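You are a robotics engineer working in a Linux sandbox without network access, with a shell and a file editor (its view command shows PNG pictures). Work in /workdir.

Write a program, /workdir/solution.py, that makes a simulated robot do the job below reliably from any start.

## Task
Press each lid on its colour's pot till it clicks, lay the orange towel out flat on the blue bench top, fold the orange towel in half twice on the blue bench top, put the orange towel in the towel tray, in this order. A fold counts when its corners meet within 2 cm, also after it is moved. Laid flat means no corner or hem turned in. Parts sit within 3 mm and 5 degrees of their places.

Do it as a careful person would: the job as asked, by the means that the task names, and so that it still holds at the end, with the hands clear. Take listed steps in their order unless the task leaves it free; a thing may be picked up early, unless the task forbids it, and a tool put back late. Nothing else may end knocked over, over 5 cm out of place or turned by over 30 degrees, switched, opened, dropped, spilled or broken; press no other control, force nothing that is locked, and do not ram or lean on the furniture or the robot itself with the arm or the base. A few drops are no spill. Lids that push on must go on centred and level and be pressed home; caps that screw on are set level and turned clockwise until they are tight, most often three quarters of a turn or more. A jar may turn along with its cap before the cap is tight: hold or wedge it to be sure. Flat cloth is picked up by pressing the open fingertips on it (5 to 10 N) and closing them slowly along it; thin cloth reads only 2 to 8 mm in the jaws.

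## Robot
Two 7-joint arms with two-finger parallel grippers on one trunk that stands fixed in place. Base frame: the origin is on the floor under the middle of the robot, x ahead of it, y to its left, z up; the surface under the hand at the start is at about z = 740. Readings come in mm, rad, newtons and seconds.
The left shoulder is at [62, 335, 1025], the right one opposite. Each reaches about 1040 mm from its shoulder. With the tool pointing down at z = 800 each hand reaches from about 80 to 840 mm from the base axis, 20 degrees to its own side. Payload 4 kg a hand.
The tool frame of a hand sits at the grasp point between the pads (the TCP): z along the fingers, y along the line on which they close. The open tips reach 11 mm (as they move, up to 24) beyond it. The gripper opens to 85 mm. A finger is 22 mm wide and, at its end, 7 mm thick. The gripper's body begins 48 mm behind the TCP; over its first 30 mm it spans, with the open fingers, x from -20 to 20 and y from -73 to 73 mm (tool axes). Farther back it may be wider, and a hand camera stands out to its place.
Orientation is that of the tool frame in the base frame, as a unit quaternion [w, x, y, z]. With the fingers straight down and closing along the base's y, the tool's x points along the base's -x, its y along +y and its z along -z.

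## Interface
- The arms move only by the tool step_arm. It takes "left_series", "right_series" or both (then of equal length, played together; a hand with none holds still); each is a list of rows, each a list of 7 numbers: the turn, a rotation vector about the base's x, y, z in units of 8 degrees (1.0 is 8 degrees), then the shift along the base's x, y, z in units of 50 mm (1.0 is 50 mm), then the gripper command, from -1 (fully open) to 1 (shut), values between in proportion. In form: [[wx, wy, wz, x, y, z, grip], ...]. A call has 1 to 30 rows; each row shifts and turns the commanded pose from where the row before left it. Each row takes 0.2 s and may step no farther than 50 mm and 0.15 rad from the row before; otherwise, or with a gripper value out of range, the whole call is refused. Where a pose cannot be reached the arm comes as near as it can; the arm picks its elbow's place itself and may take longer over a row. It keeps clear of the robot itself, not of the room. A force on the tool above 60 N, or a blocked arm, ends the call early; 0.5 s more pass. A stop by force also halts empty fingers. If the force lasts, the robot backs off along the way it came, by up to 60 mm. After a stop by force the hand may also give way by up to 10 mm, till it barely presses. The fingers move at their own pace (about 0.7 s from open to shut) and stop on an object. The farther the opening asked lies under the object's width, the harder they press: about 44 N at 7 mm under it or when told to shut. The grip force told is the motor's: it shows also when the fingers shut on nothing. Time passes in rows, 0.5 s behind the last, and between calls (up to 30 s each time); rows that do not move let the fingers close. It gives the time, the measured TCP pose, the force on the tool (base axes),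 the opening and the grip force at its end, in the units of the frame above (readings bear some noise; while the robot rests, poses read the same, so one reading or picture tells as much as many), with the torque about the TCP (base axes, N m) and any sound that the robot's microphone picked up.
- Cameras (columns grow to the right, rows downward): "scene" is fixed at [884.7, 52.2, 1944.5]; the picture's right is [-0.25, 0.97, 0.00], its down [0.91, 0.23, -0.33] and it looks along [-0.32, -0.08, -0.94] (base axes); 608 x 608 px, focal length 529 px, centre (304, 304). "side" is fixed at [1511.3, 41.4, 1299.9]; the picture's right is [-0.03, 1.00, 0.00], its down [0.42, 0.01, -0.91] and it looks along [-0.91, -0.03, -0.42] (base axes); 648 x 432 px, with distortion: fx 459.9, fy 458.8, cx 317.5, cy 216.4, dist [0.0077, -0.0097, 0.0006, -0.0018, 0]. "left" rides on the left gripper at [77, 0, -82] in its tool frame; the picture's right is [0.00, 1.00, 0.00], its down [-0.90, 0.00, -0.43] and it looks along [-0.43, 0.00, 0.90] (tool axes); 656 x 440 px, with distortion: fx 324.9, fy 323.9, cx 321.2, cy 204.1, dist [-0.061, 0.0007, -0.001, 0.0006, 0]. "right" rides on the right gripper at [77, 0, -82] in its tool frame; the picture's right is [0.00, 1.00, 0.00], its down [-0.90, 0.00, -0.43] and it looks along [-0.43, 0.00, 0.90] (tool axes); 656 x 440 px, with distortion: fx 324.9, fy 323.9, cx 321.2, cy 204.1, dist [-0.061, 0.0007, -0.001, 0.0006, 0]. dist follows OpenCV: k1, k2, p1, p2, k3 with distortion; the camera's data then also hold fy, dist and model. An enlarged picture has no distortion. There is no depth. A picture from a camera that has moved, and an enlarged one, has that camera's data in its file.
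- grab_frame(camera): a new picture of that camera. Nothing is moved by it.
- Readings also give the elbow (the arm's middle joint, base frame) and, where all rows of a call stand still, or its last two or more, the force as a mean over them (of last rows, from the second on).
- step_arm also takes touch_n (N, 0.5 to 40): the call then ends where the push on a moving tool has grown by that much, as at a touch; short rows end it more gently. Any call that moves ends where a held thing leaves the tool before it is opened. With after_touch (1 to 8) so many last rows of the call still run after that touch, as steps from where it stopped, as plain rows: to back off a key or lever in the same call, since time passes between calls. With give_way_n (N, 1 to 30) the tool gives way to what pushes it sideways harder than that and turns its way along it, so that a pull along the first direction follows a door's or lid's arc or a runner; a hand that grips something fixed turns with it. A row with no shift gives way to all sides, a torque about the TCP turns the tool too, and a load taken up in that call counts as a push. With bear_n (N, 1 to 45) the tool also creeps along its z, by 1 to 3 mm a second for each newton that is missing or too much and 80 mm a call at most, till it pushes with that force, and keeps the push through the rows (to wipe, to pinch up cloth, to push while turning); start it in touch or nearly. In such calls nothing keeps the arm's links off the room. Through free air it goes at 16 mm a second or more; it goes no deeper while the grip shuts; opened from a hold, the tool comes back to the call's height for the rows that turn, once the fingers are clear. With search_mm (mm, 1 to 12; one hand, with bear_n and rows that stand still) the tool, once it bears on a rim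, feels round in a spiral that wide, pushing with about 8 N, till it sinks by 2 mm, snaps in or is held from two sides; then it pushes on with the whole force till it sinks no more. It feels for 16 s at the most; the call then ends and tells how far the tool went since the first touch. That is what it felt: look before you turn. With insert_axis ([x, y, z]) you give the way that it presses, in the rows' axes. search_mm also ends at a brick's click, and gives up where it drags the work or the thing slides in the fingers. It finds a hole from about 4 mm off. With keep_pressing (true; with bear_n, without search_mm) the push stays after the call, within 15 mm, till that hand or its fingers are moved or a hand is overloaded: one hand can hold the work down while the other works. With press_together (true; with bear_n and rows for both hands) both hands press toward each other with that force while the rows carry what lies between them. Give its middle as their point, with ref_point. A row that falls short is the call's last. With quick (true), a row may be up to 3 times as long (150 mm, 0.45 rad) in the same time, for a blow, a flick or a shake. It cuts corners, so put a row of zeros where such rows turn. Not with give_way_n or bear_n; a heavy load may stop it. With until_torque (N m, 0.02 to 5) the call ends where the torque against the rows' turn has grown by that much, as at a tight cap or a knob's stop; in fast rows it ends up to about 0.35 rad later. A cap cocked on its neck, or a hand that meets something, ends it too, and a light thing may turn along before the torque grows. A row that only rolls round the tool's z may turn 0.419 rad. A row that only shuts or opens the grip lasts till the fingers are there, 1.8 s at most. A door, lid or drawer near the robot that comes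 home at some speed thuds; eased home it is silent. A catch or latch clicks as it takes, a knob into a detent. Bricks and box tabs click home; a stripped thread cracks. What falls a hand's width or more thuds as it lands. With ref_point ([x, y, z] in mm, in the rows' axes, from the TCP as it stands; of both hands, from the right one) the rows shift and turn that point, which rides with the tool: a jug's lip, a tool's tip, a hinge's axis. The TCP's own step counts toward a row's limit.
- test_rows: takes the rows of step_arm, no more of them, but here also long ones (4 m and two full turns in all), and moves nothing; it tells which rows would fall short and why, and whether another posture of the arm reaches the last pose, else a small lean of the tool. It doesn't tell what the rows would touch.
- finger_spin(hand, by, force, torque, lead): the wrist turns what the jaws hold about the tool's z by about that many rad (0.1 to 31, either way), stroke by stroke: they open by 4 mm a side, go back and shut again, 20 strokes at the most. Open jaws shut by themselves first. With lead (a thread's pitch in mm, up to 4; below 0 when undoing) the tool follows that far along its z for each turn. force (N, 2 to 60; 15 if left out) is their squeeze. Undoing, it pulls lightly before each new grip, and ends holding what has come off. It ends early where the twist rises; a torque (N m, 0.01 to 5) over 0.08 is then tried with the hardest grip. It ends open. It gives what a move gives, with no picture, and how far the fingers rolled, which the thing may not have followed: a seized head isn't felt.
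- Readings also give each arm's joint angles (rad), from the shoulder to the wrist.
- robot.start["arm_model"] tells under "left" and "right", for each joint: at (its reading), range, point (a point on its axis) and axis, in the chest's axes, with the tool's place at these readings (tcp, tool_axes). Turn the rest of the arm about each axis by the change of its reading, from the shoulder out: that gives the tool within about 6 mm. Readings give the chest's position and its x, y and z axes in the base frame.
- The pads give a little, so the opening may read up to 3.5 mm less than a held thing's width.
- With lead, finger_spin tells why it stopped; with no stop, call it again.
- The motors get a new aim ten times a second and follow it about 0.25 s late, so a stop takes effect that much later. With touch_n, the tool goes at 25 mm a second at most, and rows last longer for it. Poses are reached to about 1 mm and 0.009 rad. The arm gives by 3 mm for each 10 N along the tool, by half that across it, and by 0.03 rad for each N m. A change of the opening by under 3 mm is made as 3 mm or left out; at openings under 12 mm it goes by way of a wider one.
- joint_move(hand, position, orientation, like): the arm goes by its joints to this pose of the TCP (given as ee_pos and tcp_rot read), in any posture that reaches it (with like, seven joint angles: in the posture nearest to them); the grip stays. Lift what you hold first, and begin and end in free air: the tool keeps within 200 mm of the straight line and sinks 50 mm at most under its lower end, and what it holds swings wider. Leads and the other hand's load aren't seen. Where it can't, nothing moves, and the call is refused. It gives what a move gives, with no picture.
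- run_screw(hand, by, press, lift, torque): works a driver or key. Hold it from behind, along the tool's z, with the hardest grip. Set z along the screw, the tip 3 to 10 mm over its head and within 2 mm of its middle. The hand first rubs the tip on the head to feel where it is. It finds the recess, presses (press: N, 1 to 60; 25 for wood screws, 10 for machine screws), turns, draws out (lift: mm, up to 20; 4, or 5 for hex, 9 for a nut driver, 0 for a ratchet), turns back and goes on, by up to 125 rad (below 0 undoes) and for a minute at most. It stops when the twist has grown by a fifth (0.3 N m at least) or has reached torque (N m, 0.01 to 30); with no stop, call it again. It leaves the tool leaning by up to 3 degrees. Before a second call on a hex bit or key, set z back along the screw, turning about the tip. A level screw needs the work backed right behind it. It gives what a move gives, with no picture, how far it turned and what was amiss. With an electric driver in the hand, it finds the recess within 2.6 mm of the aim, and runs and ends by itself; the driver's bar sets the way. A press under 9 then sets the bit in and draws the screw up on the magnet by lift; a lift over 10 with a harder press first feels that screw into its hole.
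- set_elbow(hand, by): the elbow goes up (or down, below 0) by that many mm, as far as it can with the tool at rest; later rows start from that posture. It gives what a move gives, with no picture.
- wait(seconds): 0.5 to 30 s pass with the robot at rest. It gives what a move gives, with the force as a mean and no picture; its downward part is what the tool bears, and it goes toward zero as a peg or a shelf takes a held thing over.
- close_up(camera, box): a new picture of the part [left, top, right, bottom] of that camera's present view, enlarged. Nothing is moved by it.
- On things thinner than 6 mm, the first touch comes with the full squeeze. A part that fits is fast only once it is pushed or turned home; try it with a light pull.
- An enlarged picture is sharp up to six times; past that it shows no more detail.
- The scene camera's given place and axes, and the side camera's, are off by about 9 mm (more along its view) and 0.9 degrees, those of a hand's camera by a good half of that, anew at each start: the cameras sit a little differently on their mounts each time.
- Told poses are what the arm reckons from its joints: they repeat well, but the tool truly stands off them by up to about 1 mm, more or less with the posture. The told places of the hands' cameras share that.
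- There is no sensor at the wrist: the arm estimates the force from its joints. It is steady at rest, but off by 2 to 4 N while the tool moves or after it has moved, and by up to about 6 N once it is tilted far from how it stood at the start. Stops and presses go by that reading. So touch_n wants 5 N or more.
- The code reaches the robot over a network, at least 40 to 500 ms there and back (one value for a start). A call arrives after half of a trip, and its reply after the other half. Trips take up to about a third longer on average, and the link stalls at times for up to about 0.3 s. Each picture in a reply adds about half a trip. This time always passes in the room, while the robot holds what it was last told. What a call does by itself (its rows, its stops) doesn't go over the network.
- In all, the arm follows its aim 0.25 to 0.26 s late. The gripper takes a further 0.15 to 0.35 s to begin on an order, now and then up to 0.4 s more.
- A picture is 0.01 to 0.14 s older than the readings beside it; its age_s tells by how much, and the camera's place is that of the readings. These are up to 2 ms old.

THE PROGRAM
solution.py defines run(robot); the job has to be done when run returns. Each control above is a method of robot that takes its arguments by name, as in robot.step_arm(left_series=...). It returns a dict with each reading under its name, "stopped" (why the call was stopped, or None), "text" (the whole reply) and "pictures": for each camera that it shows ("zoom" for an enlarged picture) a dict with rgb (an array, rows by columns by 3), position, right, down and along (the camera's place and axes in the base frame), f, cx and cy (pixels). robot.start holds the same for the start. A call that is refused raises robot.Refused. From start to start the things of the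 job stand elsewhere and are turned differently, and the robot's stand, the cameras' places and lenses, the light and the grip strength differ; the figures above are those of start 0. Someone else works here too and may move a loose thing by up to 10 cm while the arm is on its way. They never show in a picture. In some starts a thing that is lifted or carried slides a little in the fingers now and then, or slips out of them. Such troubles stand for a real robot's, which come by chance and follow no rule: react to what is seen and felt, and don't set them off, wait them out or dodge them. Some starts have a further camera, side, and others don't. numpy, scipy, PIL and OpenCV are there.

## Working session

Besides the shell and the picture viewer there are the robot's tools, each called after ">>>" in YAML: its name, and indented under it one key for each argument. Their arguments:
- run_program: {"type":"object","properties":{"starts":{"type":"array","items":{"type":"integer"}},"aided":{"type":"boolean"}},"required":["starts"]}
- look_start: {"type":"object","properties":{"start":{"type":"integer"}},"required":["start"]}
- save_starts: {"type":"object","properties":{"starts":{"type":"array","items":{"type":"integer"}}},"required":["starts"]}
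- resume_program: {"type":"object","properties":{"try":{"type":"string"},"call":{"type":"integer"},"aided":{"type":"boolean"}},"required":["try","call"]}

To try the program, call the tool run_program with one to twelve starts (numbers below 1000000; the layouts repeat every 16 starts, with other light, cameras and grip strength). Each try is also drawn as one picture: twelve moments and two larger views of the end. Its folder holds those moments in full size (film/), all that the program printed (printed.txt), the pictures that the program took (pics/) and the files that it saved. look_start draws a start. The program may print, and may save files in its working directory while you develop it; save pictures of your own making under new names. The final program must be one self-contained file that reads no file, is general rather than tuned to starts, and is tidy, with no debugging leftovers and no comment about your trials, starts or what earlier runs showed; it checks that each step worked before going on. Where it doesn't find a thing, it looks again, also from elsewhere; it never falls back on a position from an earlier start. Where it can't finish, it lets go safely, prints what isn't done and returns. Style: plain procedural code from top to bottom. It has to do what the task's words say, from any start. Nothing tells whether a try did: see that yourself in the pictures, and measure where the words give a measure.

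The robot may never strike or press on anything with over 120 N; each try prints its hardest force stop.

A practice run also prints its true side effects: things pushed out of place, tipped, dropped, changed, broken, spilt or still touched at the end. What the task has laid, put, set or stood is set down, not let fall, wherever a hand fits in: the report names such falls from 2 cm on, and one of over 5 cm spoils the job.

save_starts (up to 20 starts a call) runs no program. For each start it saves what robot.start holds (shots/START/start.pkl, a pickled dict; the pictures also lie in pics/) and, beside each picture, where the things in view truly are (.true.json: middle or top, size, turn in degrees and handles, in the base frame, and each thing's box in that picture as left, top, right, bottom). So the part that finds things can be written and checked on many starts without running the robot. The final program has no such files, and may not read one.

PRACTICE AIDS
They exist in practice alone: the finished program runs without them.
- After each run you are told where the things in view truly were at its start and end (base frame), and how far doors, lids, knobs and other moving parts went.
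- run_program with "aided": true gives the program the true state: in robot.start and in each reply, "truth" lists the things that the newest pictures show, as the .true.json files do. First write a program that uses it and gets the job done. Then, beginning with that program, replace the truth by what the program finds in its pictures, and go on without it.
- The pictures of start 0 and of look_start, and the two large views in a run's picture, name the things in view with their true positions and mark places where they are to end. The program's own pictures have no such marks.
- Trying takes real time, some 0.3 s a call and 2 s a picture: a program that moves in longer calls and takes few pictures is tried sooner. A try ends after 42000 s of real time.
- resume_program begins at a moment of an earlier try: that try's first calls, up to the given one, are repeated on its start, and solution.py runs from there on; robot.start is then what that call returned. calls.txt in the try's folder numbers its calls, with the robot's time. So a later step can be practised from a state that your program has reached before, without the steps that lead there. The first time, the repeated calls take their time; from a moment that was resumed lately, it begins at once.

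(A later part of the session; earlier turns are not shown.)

```bash
cd /workdir && for i in 21 22 23 24 25 26 27 28 29 30 31 32 33 34 35 36; do echo "=== exp$i"; grep -n -i -E "natural|over|arc|turn|flip|def " dev/exp$i.py | cut -c1-200 | head -8; done; sed -n '/^def fold_again/,/^def /p' src_067/70_fold.py; cat dev/exp42.py
```

```text
=== exp21
2:def report(tag):
5:def run(robot):
=== exp22
1:def log(tag):
20:def run(robot):
24:    if not pinch_both_layers(plan, shape["centre"] - shape["sizes"][1] / 2 * line, line, 2): return
33:        if max(length(p-q) for p in o for q in o)>50: return
=== exp23
1:def wg(h): return (thickness(h), float(reading(h,'grasp_force')))
2:def weak(h): return thickness(h)>1 and wg(h)[1]<15
3:def run(robot):
6:        if k%5==0: plan=overview()
=== exp24
1:def log(tag):
16:def run(robot):
21:    if not pinch_both_layers(plan, shape["centre"] - shape["sizes"][1] / 2 * line, line, 2): return
30:        if max(length(p-q) for p in o for q in o)>45: return
=== exp25
1:def log(tag,sgn=1):
7:('B flipped',[(153,133),(88,105)]+TAIL,0,-1),
9:('C flipped',[(128,135),(88,108)]+TAIL,0,-1),
13:def run(robot):
21:        plan=overview(430,shape['centre'])
22:    else: return
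30:        if max(length(p-q) for p in o for q in o)>45: return
=== exp26
1:def lg(tag):
4:def sweep_pose(hand,pin,inward,yaw,w,base):
5:    lean=min(8,np.degrees(np.arctan(2.5/(w+7))))
7:    return shifted(at,[0,0,-11*(np.sin(np.radians(length(at[3:5])))-np.sin(np.radians(length(base))))])
8:def run(robot):
21:    def leg(t):
25:        def pf(hand,lean):
26:            if hand=='right': return holding(hand,places[hand],h,line,lean)
=== exp27
1:def lg(tag):
4:def sweep_pose(hand,pin,inward,yaw,w,base):
5:    lean=min(8,np.degrees(np.arctan(2.5/(w+7))))
7:    return shifted(at,[0,0,-11*(np.sin(np.radians(length(at[3:5])))-np.sin(np.radians(length(base))))])
8:def run(robot):
20:    def leg(t):
24:        def pf(hand,lean):
25:            if hand=='right': return holding(hand,places[hand],h,line,lean)
=== exp28
1:def lg(tag):
4:def report(tag):
8:def run(robot):
=== exp29
1:def lg(tag):
4:def report(tag):
9:def run(robot):
=== exp30
1:def run(robot):
16:        leave_holds({'left':(along,SINKING)}); shape_of(overview(400,state['tray'][0]))
=== exp31
1:def run(robot):
=== exp32
1:def lz(half=62):
4:    c=(321,204+324*np.tan(np.arctan2(77,82+tip_reach(aim[h][6])-6)-np.radians(25.5)))
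6:def run(robot):
8:    plan=overview(400,np.array([461.,-61])); shape=shape_of(plan); along=shape['along']; across=left_of(along)
20:    lay_in_tray(along); shape_of(overview(400,state['tray'][0]))
=== exp33
2:def lz(half=75):
4:    c=(321,204+324*np.tan(np.arctan2(77,82+tip_reach(aim[h][6])-6)-np.radians(25.5)))
6:def grip(edge,inward,depth,yaw,pile=4,most=6):
13:def lay(lying,end,way,hang):
23:    shape_of(overview(400,state['tray'][0]))
24:def run(robot):
27:    plan=overview(400,np.array([461.,-61])); shape=shape_of(plan); along=shape['along']; across=left_of(along)
=== exp34
2:def lz(h='left',half=75):
3:    c=(321,204+324*np.tan(np.arctan2(77,82+tip_reach(aim[h][6])-6)-np.radians(25.5)))
5:def grip(edge,inward,depth,yaw,pile=4,most=6):
11:def sz(tag):
13:def two(holds,corner,angle,way,height,drop=0):
14:    places={h:corner+turned(p+[0,way],angle) for h,p in holds.items()}
16:    return kept_apart(places,lambda h,lean: holding(h,places[h],hs[h],-SIDE[h]*heading(angle),lean))
17:def run(robot):
=== exp35
2:def lz(h='left',half=75):
3:    c=(321,204+324*np.tan(np.arctan2(77,82+tip_reach(aim[h][6])-6)-np.radians(25.5)))
5:def grip(edge,inward,depth,yaw,pile=4,most=6):
11:def sz(tag):
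13:def two(holds,corner,angle,way,height,drop=0):
14:    places={h:corner+turned(p+[0,way],angle) for h,p in holds.items()}
16:    return kept_apart(places,lambda h,lean: holding(h,places[h],hs[h],-SIDE[h]*heading(angle),lean))
17:def run(robot):
=== exp36
2:def lz(h,half=70):
3:    c=(321,204+324*np.tan(np.arctan2(77,82+tip_reach(aim[h][6])-6)-np.radians(25.5)))
5:def cl(tag,h,idx,o,line,inward):
8:def trial(h,idx,line,depth,piles,force,slant=0,most=8,margin=14,extra=16):
13:        pile=np.interp(depth-w,*zip(*piles)); tilt=np.clip(np.degrees(np.arctan(pile/(w+7))),-25,most)
32:def run(robot):
def fold_again(plan):
    """Folds the doubled towel side to side, with the crease to the left; gives its plan."""
    for count in range(4):
        shape = shape_of(plan)
        if not neatly_folded(shape, FOLDED_ONCE, 14 if count else 0):
            break
        line = left_of(shape["along"]) * np.sign(left_of(shape["along"])[0])
        if take_right_side(plan, shape, line, 2):
            crease = np.array([held_line()[0][0], state["middle"] + 130])
            stations = [(-266, 262), (-142, 237), (-92, 217), (2, 118), (-6, 118), (-70, 56), (-116, 9)]
            lay_folded([(crease + [0, way], height) for way, height in stations], wrap(held_line()[2] - angle_of(line)))
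            leave_holds({"left": (heading(0), TIPPING), "right": (heading(-90), SINKING)})
            press_ridge()
            return overview(400, crease - [0, 75])
        plan = overview(430, shape["centre"])
    raise Lost


def put_in_tray(plan):
import os
f3=lambda v:'('+' '.join(f'{x:3.0f}' for x in v)+')'
def lg(tag,h='right'):
    o=own()-[0,0,740]; T,B,t,b=state['ids']; p=fingertips(h)-[0,0,740]
    note('LG',tag,'tip',f3(p),'t',f3(o[t]),'T-t',f3(o[T]-o[t]),'B-t',f3(o[B]-o[t]),'b-t',f3(o[b]-o[t]),'most',round(max(length(p-q) for p in o for q in o)),'top',truth('orange towel')['top_z']-740)
def report(tag):
    if tag in ('station','released','after press','eased','laid'): lg(tag)
def name_corners():
    o=own(); R=np.argsort(o[:,1])[:2]; L=np.argsort(o[:,1])[2:]
    T,B=R[np.argsort(o[R,0])]; t=[i for i in L if {i,T} in ({0,1},{2,3})][0]; b=[i for i in L if i!=t][0]
    state['ids']=(T,B,t,b)
def zm():
    o=own().mean(0); side_zoom([o[0]+70,o[1]+50,760],46)
_carry=carry
def carry(*legs,step=40.):
    if step!=14: return _carry(*legs,step=step)
    for leg in legs: _carry(leg,step=step); lg('drag','left'); zm()
neatly_folded=lambda *a:True
def run(robot):
    dev_start(robot,True); state['half width']=240; cams(robot); name_corners()
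    plan=overview(430,own().mean(0)[:2]+[100,0])
    try:
        plan=fold_again(plan); lg('folded'); zm(); put_in_tray(plan); note('DONE')
    except Lost: note('LOST',__import__('traceback').format_exc().split('File')[-2:])
    lg('end'); zm()
```

```bash
cd /workdir && cat dev/exp26.py; echo ------; cat dev/exp27.py; ls -la --time-style=full-iso runs | awk '{print $6,$7,$9}' | grep -E " 0(6[0-9]|7[0-9])_" | cut -c1-19,29- | awk '!s[substr($3,1,3)]++'
```

```text
def lg(tag):
    o=own(); f=fingertips('right')
    note('LG',tag,'tips',np.round(f-[0,0,740]).astype(int).tolist(),np.round(fingertips('left')-[0,0,740]).astype(int).tolist(),'c0,c3,c2,c1',[np.round(o[i]-[0,0,740]).astype(int).tolist() for i in (0,3,2,1)],'most',round(max(length(p-q) for p in o for q in o)),'top',truth('orange towel')['top_z']-740,[(thickness(h),float(reading(h,'grasp_force'))) for h in HANDS],'Fx',reading('right','ft_force')[0])
def sweep_pose(hand,pin,inward,yaw,w,base):
    lean=min(8,np.degrees(np.arctan(2.5/(w+7))))
    at=tips_pose(pin-w/2*inward,-2,yaw,w,base+lean*inward)
    return shifted(at,[0,0,-11*(np.sin(np.radians(length(at[3:5])))-np.sin(np.radians(length(base))))])
def run(robot):
    dev_start(robot,True); state['near']=321.; state['middle']=-86.5; cams(robot); lg('start')
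    inward=heading(90); line=heading(0); OP=42
    C=np.array([362.,-236.]); K=np.array([568.,-234.]); far=60.
    G={'right':(C+14*line+31*inward,inward,180,np.zeros(2)),'left':(K+20*inward-19*line,heading(170),260,12*heading(-100))}
    P=lambda w:{h:sweep_pose(h,g[0],g[1],g[2],w,g[3]) for h,g in G.items()}
    touch_down(P(OP),10); lg('down')
    dz={h:aim[h][2]-P(OP)[h][2] for h in HANDS}
    move({'rows':2},*[{h:shifted(at,[0,0,dz[h]]) for h,at in P(w).items()} for w in np.linspace(OP,0,9)[1:]],bear_n=8); lg('shut')
    ease_up({'right':(C,inward,line),'left':(K,line,-line)}); lg('eased')
    zoom('left',fingertips('left'),70)
    r0,l0=fingertips('right')[:2],fingertips('left')[:2]
    r1,l1=np.array([r0[0],far-31]),np.array([l0[0]-6,far-20]); y0=aim['left'][5]
    def leg(t):
        h=min(min(t,1-t)*232+10,118)
        s=np.clip((t-0.1)/0.8,0,1)
        places={'right':r0+t*(r1-r0),'left':l0+t*(l1-l0)-[24*np.sin(np.pi*s)**0.7,0]}
        def pf(hand,lean):
            if hand=='right': return holding(hand,places[hand],h,line,lean)
            for tilt in range(0,60,2):
                at=tips_pose(places[hand],h,y0-170*s,0,lean+tilt*heading(bearing(hand,places[hand])))
                if within_reach(hand,at): break
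            return at
        return kept_apart(places,pf)
    for part in ((.1,.2,.3,.46,.54),(.7,.8),(.9,),(1,)):
        ok=move(*[leg(t) for t in part],step=20); lg(f'flip {part[-1]} {ok}'); side_zoom([470,-40,790],45)
    note('leans',np.round(aim['right'][3:5]),np.round(aim['left'][3:5]))
    outs={'right':inward,'left':line}; held=dict(aim)
    def rel_(steps): move(*[{h:shifted(held[h],[*(way*outs[h]),rise],op) for h in HANDS} for way,rise,op in steps])
    rel_(((5,0,10),(10,1,20),(15,2,30),(15.5,2,30))); lg('opened'); zoom('right',fingertips('right'),110)
    rel_(((22,2,30),(30,3,30))); lg('swept'); zoom('right',fingertips('right'),110)
    rel_(((38,3,30),(46,3,30),(54,3,30))); lg('swept'); zoom('right',fingertips('right'),110)
    rel_(((58,20,30),(58,60,30))); lg('released'); pics()
    shape_of(overview(380,np.array([465.,-10]))); lg('end')
------
def lg(tag):
    o=own(); f=fingertips('right')
    note('LG',tag,'tips',np.round(f-[0,0,740]).astype(int).tolist(),np.round(fingertips('left')-[0,0,740]).astype(int).tolist(),'c0,c3,c2,c1',[np.round(o[i]-[0,0,740]).astype(int).tolist() for i in (0,3,2,1)],'most',round(max(length(p-q) for p in o for q in o)),'top',truth('orange towel')['top_z']-740,[(thickness(h),float(reading(h,'grasp_force'))) for h in HANDS],'Fx',reading('right','ft_force')[0])
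def sweep_pose(hand,pin,inward,yaw,w,base):
    lean=min(8,np.degrees(np.arctan(2.5/(w+7))))
    at=tips_pose(pin-w/2*inward,-2,yaw,w,base+lean*inward)
    return shifted(at,[0,0,-11*(np.sin(np.radians(length(at[3:5])))-np.sin(np.radians(length(base))))])
def run(robot):
    dev_start(robot,True); state['near']=321.; state['middle']=-86.5; cams(robot); lg('start')
    inward=heading(90); line=heading(0); OP=42
    C=np.array([362.,-236.]); K=np.array([568.,-234.]); far=60.
    G={'right':(C+14*line+31*inward,inward,180,np.zeros(2)),'left':(K+20*inward-19*line,heading(170),260,12*heading(-100))}
    P=lambda w:{h:sweep_pose(h,g[0],g[1],g[2],w,g[3]) for h,g in G.items()}
    touch_down(P(OP),10); lg('down')
    dz={h:aim[h][2]-P(OP)[h][2] for h in HANDS}
    move({'rows':2},*[{h:shifted(at,[0,0,dz[h]]) for h,at in P(w).items()} for w in np.linspace(OP,0,9)[1:]],bear_n=8); lg('shut')
    ease_up({'right':(C,inward,line),'left':(K,line,-line)}); lg('eased')
    r0,l0=fingertips('right')[:2],fingertips('left')[:2]
    r1,l1=np.array([r0[0],far-29]),np.array([l0[0]-6,far-20]); y0=aim['left'][5]
    def leg(t):
        h=min(min(t,1-t)*232+10,118)
        s=np.clip((t-0.1)/0.8,0,1)
        places={'right':r0+t*(r1-r0),'left':l0+t*(l1-l0)-[24*np.sin(np.pi*s)**0.7,0]}
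        def pf(hand,lean):
            if hand=='right': return holding(hand,places[hand],h,line,lean)
            for tilt in range(0,60,2):
                at=tips_pose(places[hand],h,y0-170*s,0,lean+tilt*heading(bearing(hand,places[hand])))
                if within_reach(hand,at): break
            return at
        return kept_apart(places,pf)
    move(*[leg(t) for t in (.1,.2,.3,.46,.54,.7,.8,.9,1)],step=20); lg('flip')
    outs={'right':inward,'left':line}; held=dict(aim)
    def rel_(steps): move(*[{h:shifted(held[h],[*(way*outs[h]),rise],op) for h in HANDS} for way,rise,op in steps])
    rel_(((5,0,10),(10,0,20),(15,0,30),(24,0,30),(33,-1,30),(42,-2,30),(48,-2,30))); lg('swept')
    low=aim['right']; rel_(((48,25,30),)); lg('up')
    move({'left':shifted(aim['left'],[0,20,60])})
    def press(tag,force,rows,dy=0):
        move({'right':shifted(low,[0,dy,1])},step=12); move({'rows':rows,'right':aim['right']},bear_n=force); lg(tag)
        move({'right':shifted(low,[0,dy,25])},step=12); lg(tag+' up')
    press('10N 1s',10,4); press('10N 5s',10,25); press('25N',25,4,-5)
    zoom('right',fingertips('right'),110)
    plan=overview(400,np.array([465.,-10]))
    globals()['neatly_folded']=lambda *a:True
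    globals()['report']=lg
    try: put_in_tray(plan)
    except Lost: note('LOST')
    lg('end')
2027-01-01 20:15:382 060_start105
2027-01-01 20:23:140 061_start105
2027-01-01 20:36:048 062_start105
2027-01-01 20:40:144 063_start105
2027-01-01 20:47:052 064_start105
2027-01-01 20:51:293 065_start105
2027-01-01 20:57:145 066_start105
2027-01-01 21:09:350 067_start105
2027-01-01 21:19:283 068_start105
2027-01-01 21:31:343 069_start105
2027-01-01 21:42:517 070_start105
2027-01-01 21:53:312 071_start105
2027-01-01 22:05:283 072_start105
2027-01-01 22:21:347 073_start105
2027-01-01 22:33:267 074_start105
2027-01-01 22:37:146 075_start105
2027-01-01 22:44:488 076_start105
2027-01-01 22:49:569 077_start105
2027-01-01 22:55:106 078_start105
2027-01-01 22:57:298 079_start105
```

```bash
cd /workdir && for r in 061 062 063 064 065 066 067 068 069; do echo "== $r"; grep -h "LG " runs/${r}_start105/trace.txt | cut -c1-230 | head -22; done
```

```text
== 061
== 062
## LG start tips [391, -556, 249] c0,c3,c2,c1 [[364, -238, 1], [362, -230, 3], [361, 62, 3], [362, 56, 1]] most 300 top 752.0 [(85.3, 0.1), (85.0, 0.1)]
## LG down tips [376, -227, 1] c0,c3,c2,c1 [[364, -237, 1], [363, -230, 3], [361, 62, 3], [362, 56, 1]] most 299 top 752.0 [(44.3, 0.2), (46.1, 0.0)]
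## LG shut tips [377, -203, 1] c0,c3,c2,c1 [[367, -205, 1], [365, -205, 6], [361, 60, 3], [362, 56, 1]] most 265 top 758.0 [(44.3, 0.0), (4.7, 31.9)]
## LG eased tips [376, -203, 11] c0,c3,c2,c1 [[365, -204, 11], [364, -205, 16], [361, 60, 3], [362, 56, 1]] most 265 top 768.0 [(44.3, 0.1), (4.7, 32.1)]
## LG left eased tips [376, -203, 11] c0,c3,c2,c1 [[368, -204, 11], [367, -205, 16], [376, 55, 3], [377, 50, 1]] most 260 top 768.0 [(2.5, 22.7), (4.7, 31.9)]
## LG flip 0.3 True tips [380, -131, 77] c0,c3,c2,c1 [[369, -132, 75], [367, -132, 79], [376, 54, 3], [377, 50, 1]] most 201 top 835.0 [(2.5, 22.6), (4.3, 31.6)]
## LG flip 0.5 True tips [381, -84, 101] c0,c3,c2,c1 [[371, -85, 98], [368, -85, 103], [376, 52, 3], [377, 48, 1]] most 170 top 859.0 [(2.9, 23.9), (4.7, 31.7)]
## LG flip 0.8 True tips [387, -12, 58] c0,c3,c2,c1 [[376, -13, 55], [374, -13, 60], [376, 52, 3], [377, 48, 1]] most 86 top 816.0 [(2.9, 23.4), (4.7, 31.9)]
## LG flip 1 True tips [370, 33, 9] c0,c3,c2,c1 [[371, 31, 6], [360, 32, 11], [380, 74, 4], [381, 70, 1]] most 47 top 767.0 [(3.6, 25.9), (4.0, 31.6)]
## LG released tips [355, 68, 64] c0,c3,c2,c1 [[406, 71, 29], [426, 87, 17], [398, 81, 3], [398, 77, 1]] most 34 top 769.0 [(29.5, 0.1), (29.9, 0.1)]
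## LG end tips [392, -554, 250] c0,c3,c2,c1 [[406, 71, 29], [426, 87, 17], [398, 81, 3], [398, 77, 1]] most 34 top 769.0 [(85.3, 0.0), (85.3, 0.0)]
== 063
## LG start tips [391, -556, 249] [460, -9, 313] c0,c3,c2,c1 [[364, -238, 1], [362, -230, 3], [361, 62, 3], [362, 56, 1]] most 300 top 12.0 [(85.3, 0.1), (85.0, 0.1)] Fx -0.6
## LG down tips [376, -226, 1] [570, -217, 4] c0,c3,c2,c1 [[364, -237, 1], [362, -230, 3], [361, 62, 3], [362, 56, 1]] most 299 top 12.0 [(42.5, 0.1), (42.5, 0.3)] Fx 1.0
## LG shut tips [377, -206, 2] [552, -216, 3] c0,c3,c2,c1 [[366, -208, 1], [364, -210, 6], [361, 59, 3], [362, 54, 1]] most 269 top 17.0 [(4.7, 3.1), (7.9, 18.6)] Fx 0.6
## LG eased tips [376, -205, 12] [548, -215, 10] c0,c3,c2,c1 [[366, -208, 10], [363, -209, 15], [362, 60, 3], [362, 55, 1]] most 269 top 27.0 [(2.5, 31.5), (7.9, 18.3)] Fx 1.9
## LG flip 0.54 True tips [376, -78, 120] [521, -78, 118] c0,c3,c2,c1 [[365, -81, 116], [362, -81, 119], [362, 58, 3], [363, 54, 1]] most 181 top 137.0 [(2.5, 32.0), (7.9, 18.2)] Fx -0.4
## LG flip 0.8 True tips [377, -18, 59] [532, -11, 56] c0,c3,c2,c1 [[366, -21, 55], [363, -21, 59], [362, 58, 3], [363, 54, 1]] most 97 top 76.0 [(2.5, 32.0), (7.9, 18.0)] Fx -1.5
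## LG flip 0.9 True tips [377, 6, 36] [543, 15, 33] c0,c3,c2,c1 [[366, 3, 33], [363, 3, 36], [362, 58, 3], [363, 54, 1]] most 64 top 52.0 [(2.5, 32.5), (7.9, 18.2)] Fx 0.8
## LG flip 1 True tips [376, 30, 13] [543, 40, 11] c0,c3,c2,c1 [[366, 27, 10], [362, 27, 14], [363, 64, 3], [364, 60, 1]] most 39 top 37.0 [(2.5, 32.3), (7.9, 19.3)] Fx 0.0
## LG opened tips [377, 44, 16] [558, 41, 13] c0,c3,c2,c1 [[366, 46, 24], [364, 48, 21], [364, 68, 3], [364, 64, 1]] most 30 top 24.0 [(30.2, 0.0), (29.9, 0.1)] Fx 0.1
## LG swept tips [375, 60, 16] [573, 40, 15] c0,c3,c2,c1 [[366, 47, 24], [363, 51, 21], [364, 68, 3], [364, 64, 1]] most 30 top 24.0 [(30.2, 0.1), (29.9, 0.1)] Fx 0.4
## LG swept tips [376, 83, 16] [596, 40, 14] c0,c3,c2,c1 [[364, 64, 12], [360, 67, 13], [364, 68, 3], [364, 64, 1]] most 13 top 18.0 [(30.2, 0.0), (29.9, 0.0)] Fx 0.6
## LG released tips [376, 88, 73] [602, 40, 72] c0,c3,c2,c1 [[364, 58, 20], [362, 59, 18], [364, 68, 3], [364, 64, 1]] most 20 top 20.0 [(30.2, 0.0), (29.9, 0.1)] Fx -1.5
## LG end tips [393, -554, 249] [465, 63, 264] c0,c3,c2,c1 [[364, 58, 20], [362, 59, 18], [364, 68, 3], [364, 64, 1]] most 20 top 20.0 [(85.3, 0.0), (85.3, 0.0)] Fx 0.9
== 064
## LG start tips [391, -556, 249] [460, -9, 313] c0,c3,c2,c1 [[364, -238, 1], [362, -230, 3], [361, 62, 3], [362, 56, 1]] most 300 top 12.0 [(85.3, 0.1), (85.0, 0.1)] Fx -0.6
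## LG down tips [376, -226, 2] [570, -217, 3] c0,c3,c2,c1 [[364, -237, 1], [362, -230, 3], [361, 62, 3], [362, 56, 1]] most 299 top 12.0 [(42.5, 0.1), (42.5, 0.3)] Fx -0.3
## LG shut tips [377, -206, 2] [552, -216, 3] c0,c3,c2,c1 [[367, -207, 1], [365, -209, 5], [362, 59, 3], [363, 54, 1]] most 268 top 17.0 [(3.2, 6.4), (7.6, 24.6)] Fx 1.5
## LG eased tips [376, -205, 12] [548, -215, 10] c0,c3,c2,c1 [[366, -207, 10], [363, -208, 15], [362, 60, 3], [363, 55, 1]] most 268 top 27.0 [(2.5, 32.2), (7.6, 23.4)] Fx 1.8
## LG flip tips [376, 30, 12] [542, 39, 10] c0,c3,c2,c1 [[366, 27, 10], [362, 27, 13], [364, 69, 3], [364, 65, 1]] most 43 top 32.0 [(2.5, 31.7), (7.6, 24.3)] Fx 0.2
## LG swept tips [376, 79, 11] [590, 39, 8] c0,c3,c2,c1 [[365, 68, 9], [359, 69, 8], [365, 74, 3], [366, 69, 1]] most 10 top 21.0 [(30.2, 0.1), (29.5, 0.0)] Fx 0.2
## LG up tips [376, 78, 38] [590, 39, 36] c0,c3,c2,c1 [[364, 60, 19], [361, 60, 18], [365, 74, 3], [366, 69, 1]] most 21 top 21.0 [(30.2, 0.1), (29.5, 0.1)] Fx -0.7
## LG 10N 1s tips [380, 80, 6] [590, 58, 96] c0,c3,c2,c1 [[368, 62, 2], [363, 71, 2], [368, 74, 1], [368, 70, 0]] most 12 top 22.0 [(30.2, 0.1), (30.2, 1.9)] Fx -1.8
## LG 10N 1s up tips [376, 77, 30] [590, 58, 96] c0,c3,c2,c1 [[365, 59, 15], [361, 64, 16], [366, 74, 3], [366, 69, 1]] most 19 top 22.0 [(30.2, 0.0), (29.5, 0.1)] Fx -0.3
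## LG 10N 5s tips [380, 80, 6] [590, 58, 96] c0,c3,c2,c1 [[368, 62, 2], [363, 71, 2], [369, 75, 1], [369, 70, 0]] most 13 top 22.0 [(30.2, 0.1), (30.2, 2.6)] Fx -3.4
## LG 10N 5s up tips [376, 76, 30] [590, 58, 96] c0,c3,c2,c1 [[365, 59, 15], [361, 64, 16], [366, 74, 3], [367, 69, 1]] most 19 top 22.0 [(30.2, 0.1), (29.5, 0.1)] Fx -1.1
## LG 25N tips [383, 74, 4] [590, 58, 96] c0,c3,c2,c1 [[371, 66, 2], [366, 73, 2], [372, 77, 1], [372, 73, 0]] most 11 top 23.0 [(30.2, 0.1), (31.7, 4.4)] Fx -3.0
## LG 25N up tips [375, 73, 25] [590, 58, 96] c0,c3,c2,c1 [[368, 66, 15], [365, 71, 16], [370, 81, 3], [370, 77, 1]] most 19 top 21.0 [(30.2, 0.0), (29.5, 0.1)] Fx 0.6
## LG overview tips [392, -555, 249] [464, 68, 285] c0,c3,c2,c1 [[368, 66, 15], [365, 71, 16], [370, 81, 3], [370, 77, 1]] most 19 top 21.0 [(85.0, 0.1), (85.3, 0.1)] Fx -0.1
## LG overview tips [393, -555, 249] [463, 68, 285] c0,c3,c2,c1 [[368, 66, 15], [365, 71, 16], [370, 81, 3], [370, 77, 1]] most 19 top 21.0 [(85.3, 0.2), (85.3, 0.0)] Fx -0.7
## LG down tips [364, -49, 23] [549, -77, 7] c0,c3,c2,c1 [[368, 66, 15], [365, 71, 16], [370, 81, 3], [370, 77, 1]] most 19 top 20.0 [(43.6, 0.1), (44.3, 0.1)] Fx 0.9
## LG shut tips [363, -66, 10] [549, -77, 8] c0,c3,c2,c1 [[374, 64, 16], [371, 69, 16], [371, 80, 3], [371, 76, 1]] most 21 top 20.0 [(4.0, 32.1), (0.0, 26.3)] Fx 0.8
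## LG eased tips [363, -66, 24] [549, -77, 21] c0,c3,c2,c1 [[374, 63, 16], [372, 69, 16], [371, 80, 3], [371, 76, 1]] most 22 top 34.0 [(3.6, 31.6), (0.0, 26.2)] Fx 1.0
## LG overview tips [392, -556, 249] [465, 68, 285] c0,c3,c2,c1 [[374, 63, 16], [372, 69, 16], [371, 80, 3], [371, 76, 1]] most 22 top 18.0 [(85.3, 0.1), (85.3, 0.0)] Fx -1.7
## LG down tips [369, -51, 24] [552, -79, 7] c0,c3,c2,c1 [[374, 63, 16], [372, 69, 16], [371, 80, 3], [371, 76, 1]] most 22 top 18.0 [(43.9, 0.0), (44.3, 0.0)] Fx 1.3
## LG shut tips [366, -68, 10] [553, -79, 7] c0,c3,c2,c1 [[374, 63, 16], [371, 69, 16], [371, 80, 3], [371, 76, 1]] most 22 top 18.0 [(5.0, 5.7), (0.0, 24.9)] Fx 0.4
## LG eased tips [367, -68, 23] [553, -79, 22] c0,c3,c2,c1 [[374, 63, 16], [372, 68, 16], [371, 80, 3], [371, 75, 1]] most 22 top 31.0 [(4.0, 27.1), (0.0, 24.6)] Fx 1.4
== 065
## LG down tips [376, -214, 1] [568, -212, 5] c0,c3,c2,c1 [[364, -238, 1], [362, -230, 3], [361, 62, 3], [362, 56, 1]] most 300 top 12.0 [(35.3, 0.1), (76.0, 0.2)] Fx -0.4 leans [0. 2.] [ -7. -19.]
## LG shut tips [375, -176, 2] [551, -211, 5] c0,c3,c2,c1 [[366, -178, 2], [363, -179, 8], [363, 54, 3], [364, 51, 1]] most 233 top 32.0 [(7.2, 21.7), (5.8, 6.4)] Fx -1.6 leans [0. 8.] [-11. -19.]
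## LG eased tips [374, -175, 12] [548, -210, 12] c0,c3,c2,c1 [[365, -177, 12], [362, -178, 17], [364, 57, 3], [365, 53, 1]] most 235 top 42.0 [(1.4, 32.0), (4.7, 20.4)] Fx -1.1 leans [0. 8.] [-11. -18.]
## LG overview tips [392, -555, 248] [463, -11, 315] c0,c3,c2,c1 [[361, -198, 1], [360, -198, 3], [364, 57, 3], [365, 54, 1]] most 255 top 27.0 [(85.3, 0.1), (85.3, 0.0)] Fx -2.0 leans [0. 0.] [ -0. -23.]
== 066
## LG down tips [376, -213, 2] [566, -211, 4] c0,c3,c2,c1 [[364, -237, 1], [362, -230, 3], [361, 62, 3], [362, 56, 1]] most 299 top 12.0 [(38.5, 0.0), (76.0, 0.5)] Fx 0.7 leans [2. 2.] [ -6. -15.]
## LG shut tips [375, -177, 2] [549, -211, 4] c0,c3,c2,c1 [[369, -179, 1], [367, -180, 7], [367, 56, 3], [367, 52, 1]] most 236 top 31.0 [(4.0, 6.1), (5.8, 6.3)] Fx -1.8 leans [2. 8.] [ -6. -15.]
## LG eased tips [375, -176, 12] [546, -210, 11] c0,c3,c2,c1 [[369, -177, 12], [366, -178, 18], [368, 57, 3], [368, 53, 1]] most 235 top 42.0 [(2.5, 32.0), (4.7, 20.4)] Fx -1.8 leans [2. 8.] [ -7. -15.]
## LG turned tips [376, -2, 13] [542, 29, 11] c0,c3,c2,c1 [[369, -3, 12], [366, -4, 17], [368, 60, 3], [369, 56, 1]] most 66 top 42.0 [(2.5, 32.2), (4.7, 20.1)] Fx 1.7 leans [12.  2.] [-0. -0.]
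## LG opened tips [374, -4, 11] [542, 29, 11] c0,c3,c2,c1 [[373, -10, 13], [372, -11, 17], [369, 59, 3], [370, 55, 1]] most 71 top 42.0 [(2.5, 32.0), (15.8, 0.1)] Fx 0.3 leans [12.  2.] [-0. -0.]
## LG released tips [373, 68, 54] [579, 30, 70] c0,c3,c2,c1 [[382, 79, 11], [385, 94, 19], [385, 96, 3], [385, 92, 1]] most 19 top 29.0 [(30.2, 0.1), (43.9, 0.0)] Fx 0.3 leans [12.  2.] [-0.  0.]
## LG overview tips [391, -554, 249] [464, 61, 284] c0,c3,c2,c1 [[382, 79, 11], [385, 94, 19], [385, 96, 3], [385, 92, 1]] most 19 top 29.0 [(85.3, 0.3), (85.3, 0.1)] Fx -0.9 leans [ 0. -0.] [ -0. -23.]
## LG down tips [362, -45, 4] [545, -78, 3] c0,c3,c2,c1 [[381, 79, 11], [385, 94, 19], [385, 96, 3], [385, 92, 1]] most 19 top 29.0 [(39.6, 0.0), (39.6, 0.1)] Fx 1.5 leans [7. 5.] [1. 7.]
## LG shut tips [368, -26, 4] [550, -59, 2] c0,c3,c2,c1 [[377, 82, 13], [384, 99, 19], [386, 103, 3], [386, 99, 1]] most 25 top 24.0 [(6.8, 9.7), (3.6, 16.9)] Fx -0.4 leans [12. 23.] [2. 8.]
## LG eased tips [367, -27, 14] [550, -57, 11] c0,c3,c2,c1 [[375, 82, 13], [382, 99, 19], [384, 104, 3], [384, 99, 1]] most 26 top 31.0 [(4.0, 32.4), (3.6, 31.6)] Fx 1.0 leans [11. 22.] [2. 8.]
## LG hanging tips [506, 421, 193] [691, 406, 187] c0,c3,c2,c1 [[484, 453, 97], [503, 453, 72], [495, 418, 59], [501, 411, 52]] most 64 top 210.0 [(4.0, 31.6), (3.2, 31.9)] Fx 1.5 leans [18. 31.] [-0. -0.]
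## LG laid tips [495, 269, 26] [679, 254, 23] c0,c3,c2,c1 [[478, 367, 19], [495, 388, 25], [496, 397, 7], [504, 400, 5]] most 44 top 43.0 [(4.0, 31.3), (3.2, 31.9)] Fx 0.5 leans [11.  1.] [ 0. -0.]
## LG released tips [493, 261, 82] [678, 246, 79] c0,c3,c2,c1 [[478, 365, 19], [494, 385, 25], [495, 395, 7], [503, 398, 5]] most 44 top 25.0 [(29.9, 0.1), (30.2, 0.1)] Fx -0.6 leans [11.  1.] [-0. -0.]
## LG overview tips [392, -555, 249] [592, 404, 285] c0,c3,c2,c1 [[478, 365, 19], [494, 385, 25], [495, 395, 7], [503, 398, 5]] most 44 top 25.0 [(85.3, 0.1), (85.0, 0.1)] Fx -0.8 leans [0. 0.] [  0. -23.]
== 067
## LG down tips [375, -227, 1] [565, -211, 5] c0,c3,c2,c1 [[364, -238, 1], [362, -230, 3], [361, 62, 3], [362, 56, 1]] most 300 top 12.0 [(38.5, 0.0), (47.9, 0.2)] Fx -0.2 leans [0. 3.] [ -6. -15.]
## LG shut tips [376, -205, 2] [550, -212, 4] c0,c3,c2,c1 [[367, -208, 1], [364, -208, 6], [361, 56, 3], [362, 52, 1]] most 264 top 21.0 [(4.3, 4.6), (7.9, 15.9)] Fx -0.6 leans [0. 8.] [ -6. -15.]
## LG eased tips [375, -204, 11] [546, -210, 11] c0,c3,c2,c1 [[367, -206, 9], [364, -207, 15], [362, 57, 3], [363, 53, 1]] most 264 top 27.0 [(2.5, 32.2), (7.2, 22.2)] Fx -0.9 leans [-0.  8.] [ -6. -15.]
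## LG hanging tips [374, -219, 284] [546, -227, 284] c0,c3,c2,c1 [[367, -221, 280], [362, -221, 284], [393, -224, 18], [396, -227, 18]] most 268 top 304.0 [(2.5, 31.4), (7.2, 21.3)] Fx 0.8 leans [24. -1.] [ 11. -14.]
## LG station tips [375, -95, 240] [546, -101, 237] c0,c3,c2,c1 [[367, -97, 237], [363, -97, 241], [401, -135, 1], [402, -138, 2]] most 246 top 256.0 [(2.5, 31.4), (7.2, 21.4)] Fx 0.7 leans [12. -1.] [0. 0.]
## LG station tips [374, -45, 219] [546, -52, 218] c0,c3,c2,c1 [[367, -47, 216], [363, -47, 221], [403, -115, 1], [403, -118, 3]] most 234 top 235.0 [(2.5, 32.1), (7.2, 21.5)] Fx 1.1 leans [12. -1.] [0. 0.]
## LG station tips [375, 49, 120] [545, 42, 118] c0,c3,c2,c1 [[367, 47, 118], [363, 47, 122], [403, -113, 1], [404, -116, 2]] most 207 top 137.0 [(2.5, 31.5), (7.2, 21.3)] Fx 0.8 leans [12. -1.] [-0. -0.]
## LG station tips [374, 41, 121] [546, 34, 118] c0,c3,c2,c1 [[367, 39, 118], [363, 39, 123], [403, -113, 1], [404, -116, 2]] most 201 top 138.0 [(2.5, 31.4), (7.2, 22.4)] Fx -0.3 leans [12. -0.] [-0.  0.]
## LG station tips [375, -24, 57] [546, -30, 57] c0,c3,c2,c1 [[368, -26, 55], [364, -26, 59], [403, -114, 1], [405, -117, 2]] most 115 top 75.0 [(2.5, 31.9), (7.2, 22.1)] Fx -1.8 leans [12. -1.] [-0. -0.]
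## LG station tips [374, -68, 12] [546, -76, 10] c0,c3,c2,c1 [[367, -70, 9], [363, -70, 14], [401, -123, 1], [403, -126, 2]] most 70 top 29.0 [(2.5, 31.3), (7.2, 21.5)] Fx -0.1 leans [12. -0.] [0. 0.]
## LG laid tips [374, -68, 12] [546, -76, 10] c0,c3,c2,c1 [[367, -70, 9], [363, -70, 14], [401, -123, 1], [403, -126, 2]] most 70 top 29.0 [(2.5, 31.3), (7.2, 21.5)] Fx -0.1 leans [12. -0.] [0. 0.]
## LG released tips [375, -87, 53] [582, -76, 68] c0,c3,c2,c1 [[365, -93, 1], [361, -88, 5], [401, -125, 1], [404, -129, 2]] most 59 top 22.0 [(30.2, 0.1), (40.3, 0.1)] Fx -0.8 leans [12. -0.] [0. 0.]
## LG before press tips [375, -87, 53] [582, -76, 68] c0,c3,c2,c1 [[365, -93, 1], [361, -88, 5], [401, -125, 1], [404, -129, 2]] most 59 top 22.0 [(30.2, 0.1), (40.3, 0.1)] Fx -0.8 leans [12. -0.] [0. 0.]
## LG pressed tips [374, -105, 16] [582, -76, 68] c0,c3,c2,c1 [[366, -94, 1], [361, -89, 4], [401, -125, 1], [404, -129, 2]] most 59 top 22.0 [(30.2, 0.1), (40.3, 0.1)] Fx -0.4 leans [12. -0.] [0. 0.]
## LG after press tips [375, -104, 54] [582, -76, 68] c0,c3,c2,c1 [[365, -94, 1], [361, -89, 4], [401, -125, 1], [404, -129, 2]] most 59 top 22.0 [(30.2, 0.1), (40.3, 0.0)] Fx 0.6 leans [12. -0.] [0. 0.]
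## LG overview tips [392, -554, 248] [460, 42, 286] c0,c3,c2,c1 [[365, -94, 1], [361, -89, 4], [401, -125, 1], [404, -129, 2]] most 59 top 22.0 [(85.3, 0.0), (85.3, 0.2)] Fx -1.6 leans [0. 0.] [  0. -23.]
## LG down tips [400, -122, 3] [604, -58, 2] c0,c3,c2,c1 [[365, -94, 1], [361, -89, 4], [401, -125, 1], [404, -129, 3]] most 59 top 22.0 [(40.0, 0.1), (47.9, 0.1)] Fx -0.3 leans [3. 6.] [-4.  0.]
## LG shut tips [394, -97, 1] [587, -59, 2] c0,c3,c2,c1 [[369, -77, 1], [364, -71, 4], [398, -97, 0], [400, -96, 1]] most 44 top 22.0 [(1.1, 4.3), (0.0, 26.1)] Fx -0.6 leans [3. 9.] [-3. -0.]
## LG eased tips [395, -98, 13] [584, -58, 9] c0,c3,c2,c1 [[365, -76, 1], [361, -70, 5], [399, -106, 1], [401, -112, 2]] most 58 top 21.0 [(0.0, 25.4), (0.0, 25.9)] Fx -1.0 leans [3. 9.] [-4. -0.]
## LG overview tips [393, -557, 250] [479, 42, 283] c0,c3,c2,c1 [[373, -105, 1], [367, -100, 4], [413, -145, 1], [415, -150, 4]] most 69 top 21.0 [(85.3, 0.0), (85.3, 0.1)] Fx -0.4 leans [ 0. -0.] [  0. -23.]
## LG down tips [420, -141, 3] [618, -59, 2] c0,c3,c2,c1 [[373, -105, 1], [366, -100, 4], [413, -145, 1], [416, -150, 5]] most 71 top 21.0 [(39.6, 0.2), (48.2, 0.0)] Fx 0.8 leans [3. 6.] [-4. -0.]
## LG shut tips [415, -117, 2] [600, -60, 2] c0,c3,c2,c1 [[375, -90, 1], [369, -85, 4], [412, -122, 0], [412, -121, 6]] most 57 top 21.0 [(0.0, 25.7), (6.5, 6.4)] Fx 0.1 leans [2. 9.] [-3. -1.]
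== 068
## LG down tips [375, -227, 1] [566, -211, 4] c0,c3,c2,c1 [[364, -237, 1], [362, -230, 3], [361, 62, 3], [362, 56, 1]] most 299 top 12.0 [(38.5, 0.0), (47.9, 0.5)] Fx 1.1 leans [-0.  3.] [ -6. -15.]
## LG shut tips [376, -204, 2] [548, -211, 4] c0,c3,c2,c1 [[366, -207, 1], [365, -208, 5], [363, 59, 3], [364, 55, 1]] most 267 top 22.0 [(2.5, 31.7), (8.3, 12.3)] Fx 0.5 leans [0. 8.] [ -7. -15.]
## LG eased tips [375, -203, 12] [545, -210, 10] c0,c3,c2,c1 [[364, -205, 10], [364, -205, 16], [365, 60, 3], [365, 55, 1]] most 265 top 28.0 [(2.2, 32.0), (4.3, 31.8)] Fx -0.2 leans [0. 8.] [ -7. -15.]
## LG hanging tips [375, -220, 286] [545, -226, 261] c0,c3,c2,c1 [[366, -220, 280], [363, -221, 285], [367, -225, 23], [371, -234, 24]] most 262 top 307.0 [(2.2, 31.3), (4.3, 32.2)] Fx 0.6 leans [24. -1.] [ 11. -14.]
## LG station tips [375, -9, 176] [545, -16, 148] c0,c3,c2,c1 [[365, -10, 172], [363, -10, 178], [373, -131, 1], [377, -137, 2]] most 217 top 194.0 [(2.2, 31.7), (4.3, 31.8)] Fx -0.9 leans [12. -0.] [ 0. -0.]
## LG station tips [382, -40, 75] [553, -34, 59] c0,c3,c2,c1 [[372, -41, 72], [370, -41, 77], [372, -131, 1], [377, -137, 2]] most 122 top 94.0 [(2.2, 31.9), (4.3, 32.3)] Fx -0.5 leans [12. -0.] [-0.  0.]
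## LG laid tips [387, -103, 12] [558, -101, 9] c0,c3,c2,c1 [[377, -105, 8], [376, -105, 13], [371, -133, 1], [375, -138, 2]] most 35 top 33.0 [(2.2, 31.9), (4.3, 32.2)] Fx -1.4 leans [12.  0.] [-0. -0.]
## LG released tips [388, -123, 54] [595, -98, 69] c0,c3,c2,c1 [[379, -127, 4], [376, -125, 8], [373, -136, 1], [377, -142, 3]] most 18 top 22.0 [(29.9, 0.0), (40.3, 0.0)] Fx -0.4 leans [12.  1.] [0. 0.]
## LG before press tips [388, -123, 54] [595, -98, 69] c0,c3,c2,c1 [[379, -127, 4], [376, -125, 8], [373, -136, 1], [377, -142, 3]] most 18 top 22.0 [(29.9, 0.0), (40.3, 0.0)] Fx -0.4 leans [12.  1.] [0. 0.]
## LG pressed tips [389, -136, 9] [595, -98, 69] c0,c3,c2,c1 [[380, -135, 4], [377, -133, 5], [373, -136, 1], [378, -143, 1]] most 11 top 22.0 [(29.9, 0.1), (40.3, 0.2)] Fx 0.1 leans [12.  1.] [0. 0.]
## LG after press tips [389, -137, 54] [595, -98, 69] c0,c3,c2,c1 [[380, -134, 4], [377, -132, 6], [373, -136, 1], [378, -142, 1]] most 11 top 22.0 [(29.9, 0.0), (40.3, 0.1)] Fx -0.4 leans [12.  1.] [0. 0.]
## LG overview tips [393, -554, 248] [477, 17, 285] c0,c3,c2,c1 [[380, -134, 4], [377, -132, 6], [373, -136, 1], [378, -142, 1]] most 11 top 22.0 [(85.3, 0.0), (85.0, 0.0)] Fx -0.8 leans [-0. -0.] [ -0. -23.]
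## LG down tips [393, -554, 248] [380, -91, 2] c0,c3,c2,c1 [[380, -134, 4], [377, -132, 6], [373, -136, 1], [378, -142, 1]] most 11 top 22.0 [(49.3, 0.1), (85.0, 0.0)] Fx 0.2 leans [-0. -0.] [5. 0.]
## LG shut tips [393, -554, 248] [404, -91, 3] c0,c3,c2,c1 [[397, -137, 13], [388, -119, 13], [391, -131, 1], [394, -140, 1]] most 25 top 21.0 [(10.8, 27.5), (85.0, 0.1)] Fx 0.0 leans [-0. -0.] [8. 0.]
## LG eased tips [393, -554, 248] [404, -89, 12] c0,c3,c2,c1 [[395, -135, 19], [387, -116, 22], [386, -129, 1], [392, -138, 14]] most 25 top 30.0 [(10.1, 25.9), (85.0, 0.1)] Fx 0.0 leans [-0. -0.] [8. 1.]
## LG hanging tips [393, -554, 248] [484, -96, 251] c0,c3,c2,c1 [[402, -166, 6], [464, -119, 266], [457, -159, 32], [392, -150, 1]] most 276 top 271.0 [(10.1, 26.8), (85.0, 0.2)] Fx -0.1 leans [-0. -0.] [-0.  0.]
## LG station tips [393, -554, 248] [689, 298, 249] c0,c3,c2,c1 [[521, 158, 5], [670, 281, 268], [650, 186, 64], [506, 192, 6]] most 326 top 270.0 [(10.1, 27.2), (85.0, 0.1)] Fx 0.0 leans [-0. -0.] [0. 0.]
## LG station tips [393, -554, 248] [690, 298, 192] c0,c3,c2,c1 [[519, 160, 7], [671, 279, 209], [653, 173, 52], [507, 191, 8]] most 279 top 213.0 [(10.1, 26.5), (85.0, 0.1)] Fx -0.1 leans [-0. -0.] [0. 0.]
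## LG station tips [393, -554, 248] [652, 302, 179] c0,c3,c2,c1 [[519, 160, 7], [632, 280, 195], [653, 174, 53], [507, 191, 8]] most 250 top 200.0 [(10.1, 26.3), (85.0, 0.1)] Fx -0.6 leans [-0. -0.] [-0. -0.]
## LG station tips [393, -554, 248] [615, 305, 150] c0,c3,c2,c1 [[519, 161, 7], [596, 283, 165], [652, 177, 54], [507, 192, 8]] most 214 top 170.0 [(10.1, 26.4), (85.0, 0.1)] Fx -0.5 leans [-0. -0.] [-0. -0.]
## LG station tips [393, -554, 248] [565, 308, 91] c0,c3,c2,c1 [[520, 161, 8], [545, 285, 104], [651, 178, 54], [507, 192, 8]] most 159 top 111.0 [(10.1, 26.9), (85.0, 0.1)] Fx -0.5 leans [-0. -0.] [-0.  0.]
## LG station tips [393, -554, 248] [511, 313, 14] c0,c3,c2,c1 [[519, 161, 8], [492, 293, 27], [646, 183, 50], [507, 191, 8]] most 191 top 101.0 [(10.1, 26.7), (85.0, 0.1)] Fx -0.6 leans [-0. -0.] [-0.  0.]
== 069
## LG down tips [375, -227, 1] [565, -212, 4] c0,c3,c2,c1 [[364, -237, 1], [363, -230, 3], [361, 62, 3], [362, 56, 1]] most 299 top 12.0 [(38.5, 0.0), (47.9, 0.1)] Fx -0.3 leans [0. 3.] [ -6. -15.]
## LG shut tips [375, -204, 2] [548, -212, 4] c0,c3,c2,c1 [[366, -207, 1], [364, -208, 5], [362, 56, 3], [362, 52, 1]] most 264 top 21.0 [(4.0, 6.1), (7.2, 24.0)] Fx -1.6 leans [0. 8.] [ -6. -15.]
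## LG eased tips [374, -204, 12] [546, -210, 11] c0,c3,c2,c1 [[365, -207, 11], [363, -208, 15], [362, 57, 3], [363, 53, 1]] most 265 top 27.0 [(2.5, 31.8), (7.2, 24.7)] Fx 0.2 leans [-0.  8.] [ -7. -15.]
## LG hanging tips [375, -220, 286] [545, -226, 262] c0,c3,c2,c1 [[366, -222, 282], [362, -223, 285], [367, -215, 23], [369, -228, 21]] most 264 top 305.0 [(2.5, 31.5), (7.2, 24.3)] Fx 1.9 leans [24. -1.] [ 11. -14.]
## LG station tips [374, -10, 175] [546, -15, 149] c0,c3,c2,c1 [[364, -12, 173], [361, -12, 177], [371, -133, 1], [376, -139, 2]] most 217 top 191.0 [(2.5, 32.2), (7.2, 25.0)] Fx -0.3 leans [12. -0.] [ 0. -0.]
## LG station tips [381, -44, 76] [553, -37, 59] c0,c3,c2,c1 [[372, -47, 74], [369, -47, 78], [371, -133, 1], [376, -139, 2]] most 120 top 92.0 [(2.5, 31.8), (7.2, 24.8)] Fx 0.8 leans [12.  0.] [ 0. -0.]
## LG laid tips [385, -108, 11] [556, -102, 10] c0,c3,c2,c1 [[376, -111, 9], [373, -111, 13], [368, -136, 1], [373, -142, 2]] most 33 top 31.0 [(2.5, 30.7), (7.2, 24.0)] Fx -0.6 leans [12.  0.] [-0. -0.]
## LG released tips [386, -126, 53] [592, -99, 69] c0,c3,c2,c1 [[375, -126, 4], [373, -125, 6], [368, -138, 1], [373, -144, 3]] most 19 top 21.0 [(30.2, 0.0), (40.3, 0.1)] Fx -0.9 leans [12.  0.] [-0. -0.]
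## LG before press tips [386, -126, 53] [592, -99, 69] c0,c3,c2,c1 [[375, -126, 4], [373, -125, 6], [368, -138, 1], [373, -144, 3]] most 19 top 21.0 [(30.2, 0.0), (40.3, 0.1)] Fx -0.9 leans [12.  0.] [-0. -0.]
## LG pressed tips [387, -140, 9] [592, -99, 69] c0,c3,c2,c1 [[376, -132, 4], [373, -135, 6], [368, -138, 1], [374, -144, 2]] most 12 top 21.0 [(30.2, 0.1), (40.7, 0.0)] Fx -0.9 leans [12.  0.] [-0. -0.]
## LG after press tips [387, -141, 53] [592, -99, 69] c0,c3,c2,c1 [[376, -132, 4], [373, -132, 5], [368, -138, 1], [373, -144, 2]] most 13 top 21.0 [(30.2, 0.0), (40.7, 0.0)] Fx -1.4 leans [12.  0.] [-0. -0.]
## LG overview tips [392, -553, 249] [475, 13, 285] c0,c3,c2,c1 [[376, -132, 4], [373, -132, 5], [368, -138, 1], [373, -144, 2]] most 13 top 21.0 [(85.3, 0.1), (85.3, 0.2)] Fx 0.0 leans [-0.  0.] [ -0. -23.]
## LG down tips [392, -553, 249] [458, 3, 2] c0,c3,c2,c1 [[376, -132, 4], [373, -131, 5], [368, -138, 1], [373, -144, 2]] most 13 top 21.0 [(43.2, 0.1), (85.3, 0.0)] Fx -0.2 leans [-0.  0.] [ 0. -6.]
## LG shut tips [392, -553, 249] [462, -18, 3] c0,c3,c2,c1 [[377, -130, 5], [374, -128, 6], [367, -140, 1], [372, -146, 2]] most 19 top 30.0 [(5.8, 4.2), (85.3, 0.0)] Fx -0.1 leans [-0.  0.] [ 1. -8.]
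## LG eased tips [392, -553, 249] [460, -18, 14] c0,c3,c2,c1 [[377, -131, 5], [375, -129, 6], [367, -141, 1], [372, -147, 2]] most 19 top 38.0 [(4.3, 20.2), (85.3, 0.1)] Fx -0.1 leans [-0.  0.] [ 1. -8.]
## LG hanging tips [392, -553, 249] [463, -79, 190] c0,c3,c2,c1 [[384, -78, 75], [381, -83, 82], [383, -59, 48], [388, -62, 47]] most 42 top 214.0 [(4.3, 20.3), (85.3, 0.1)] Fx -0.1 leans [-0.  0.] [-0.  0.]
## LG station tips [392, -553, 249] [579, 252, 189] c0,c3,c2,c1 [[503, 264, 73], [499, 259, 81], [507, 293, 47], [511, 289, 47]] most 49 top 214.0 [(4.3, 19.7), (85.3, 0.1)] Fx 0.4 leans [-0.  0.] [ 0. -0.]
## LG station tips [392, -553, 249] [579, 252, 130] c0,c3,c2,c1 [[502, 256, 14], [498, 250, 21], [502, 295, 5], [508, 284, 5]] most 48 top 154.0 [(4.3, 20.2), (85.3, 0.0)] Fx 0.4 leans [-0.  0.] [ 0. -0.]
## LG station tips [392, -553, 249] [580, 285, 119] c0,c3,c2,c1 [[507, 286, 5], [503, 282, 9], [507, 313, 5], [511, 291, 5]] most 32 top 143.0 [(4.3, 20.0), (85.3, 0.0)] Fx 0.5 leans [-0.  0.] [-0.  0.]
## LG station tips [392, -553, 249] [583, 319, 92] c0,c3,c2,c1 [[507, 286, 5], [503, 279, 5], [509, 314, 5], [509, 293, 5]] most 36 top 116.0 [(4.3, 20.0), (85.3, 0.1)] Fx 0.5 leans [-0.  0.] [-0. -0.]
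## LG station tips [392, -553, 249] [586, 351, 55] c0,c3,c2,c1 [[505, 284, 5], [503, 278, 5], [509, 314, 5], [509, 296, 5]] most 36 top 79.0 [(4.3, 20.0), (85.3, 0.1)] Fx 0.3 leans [-0.  0.] [ 0. -0.]
## LG station tips [392, -553, 249] [589, 377, 13] c0,c3,c2,c1 [[512, 282, 5], [511, 282, 6], [508, 314, 5], [508, 297, 6]] most 32 top 52.0 [(4.3, 20.5), (85.3, 0.0)] Fx 0.6 leans [-0.  0.] [-0.  0.]
```

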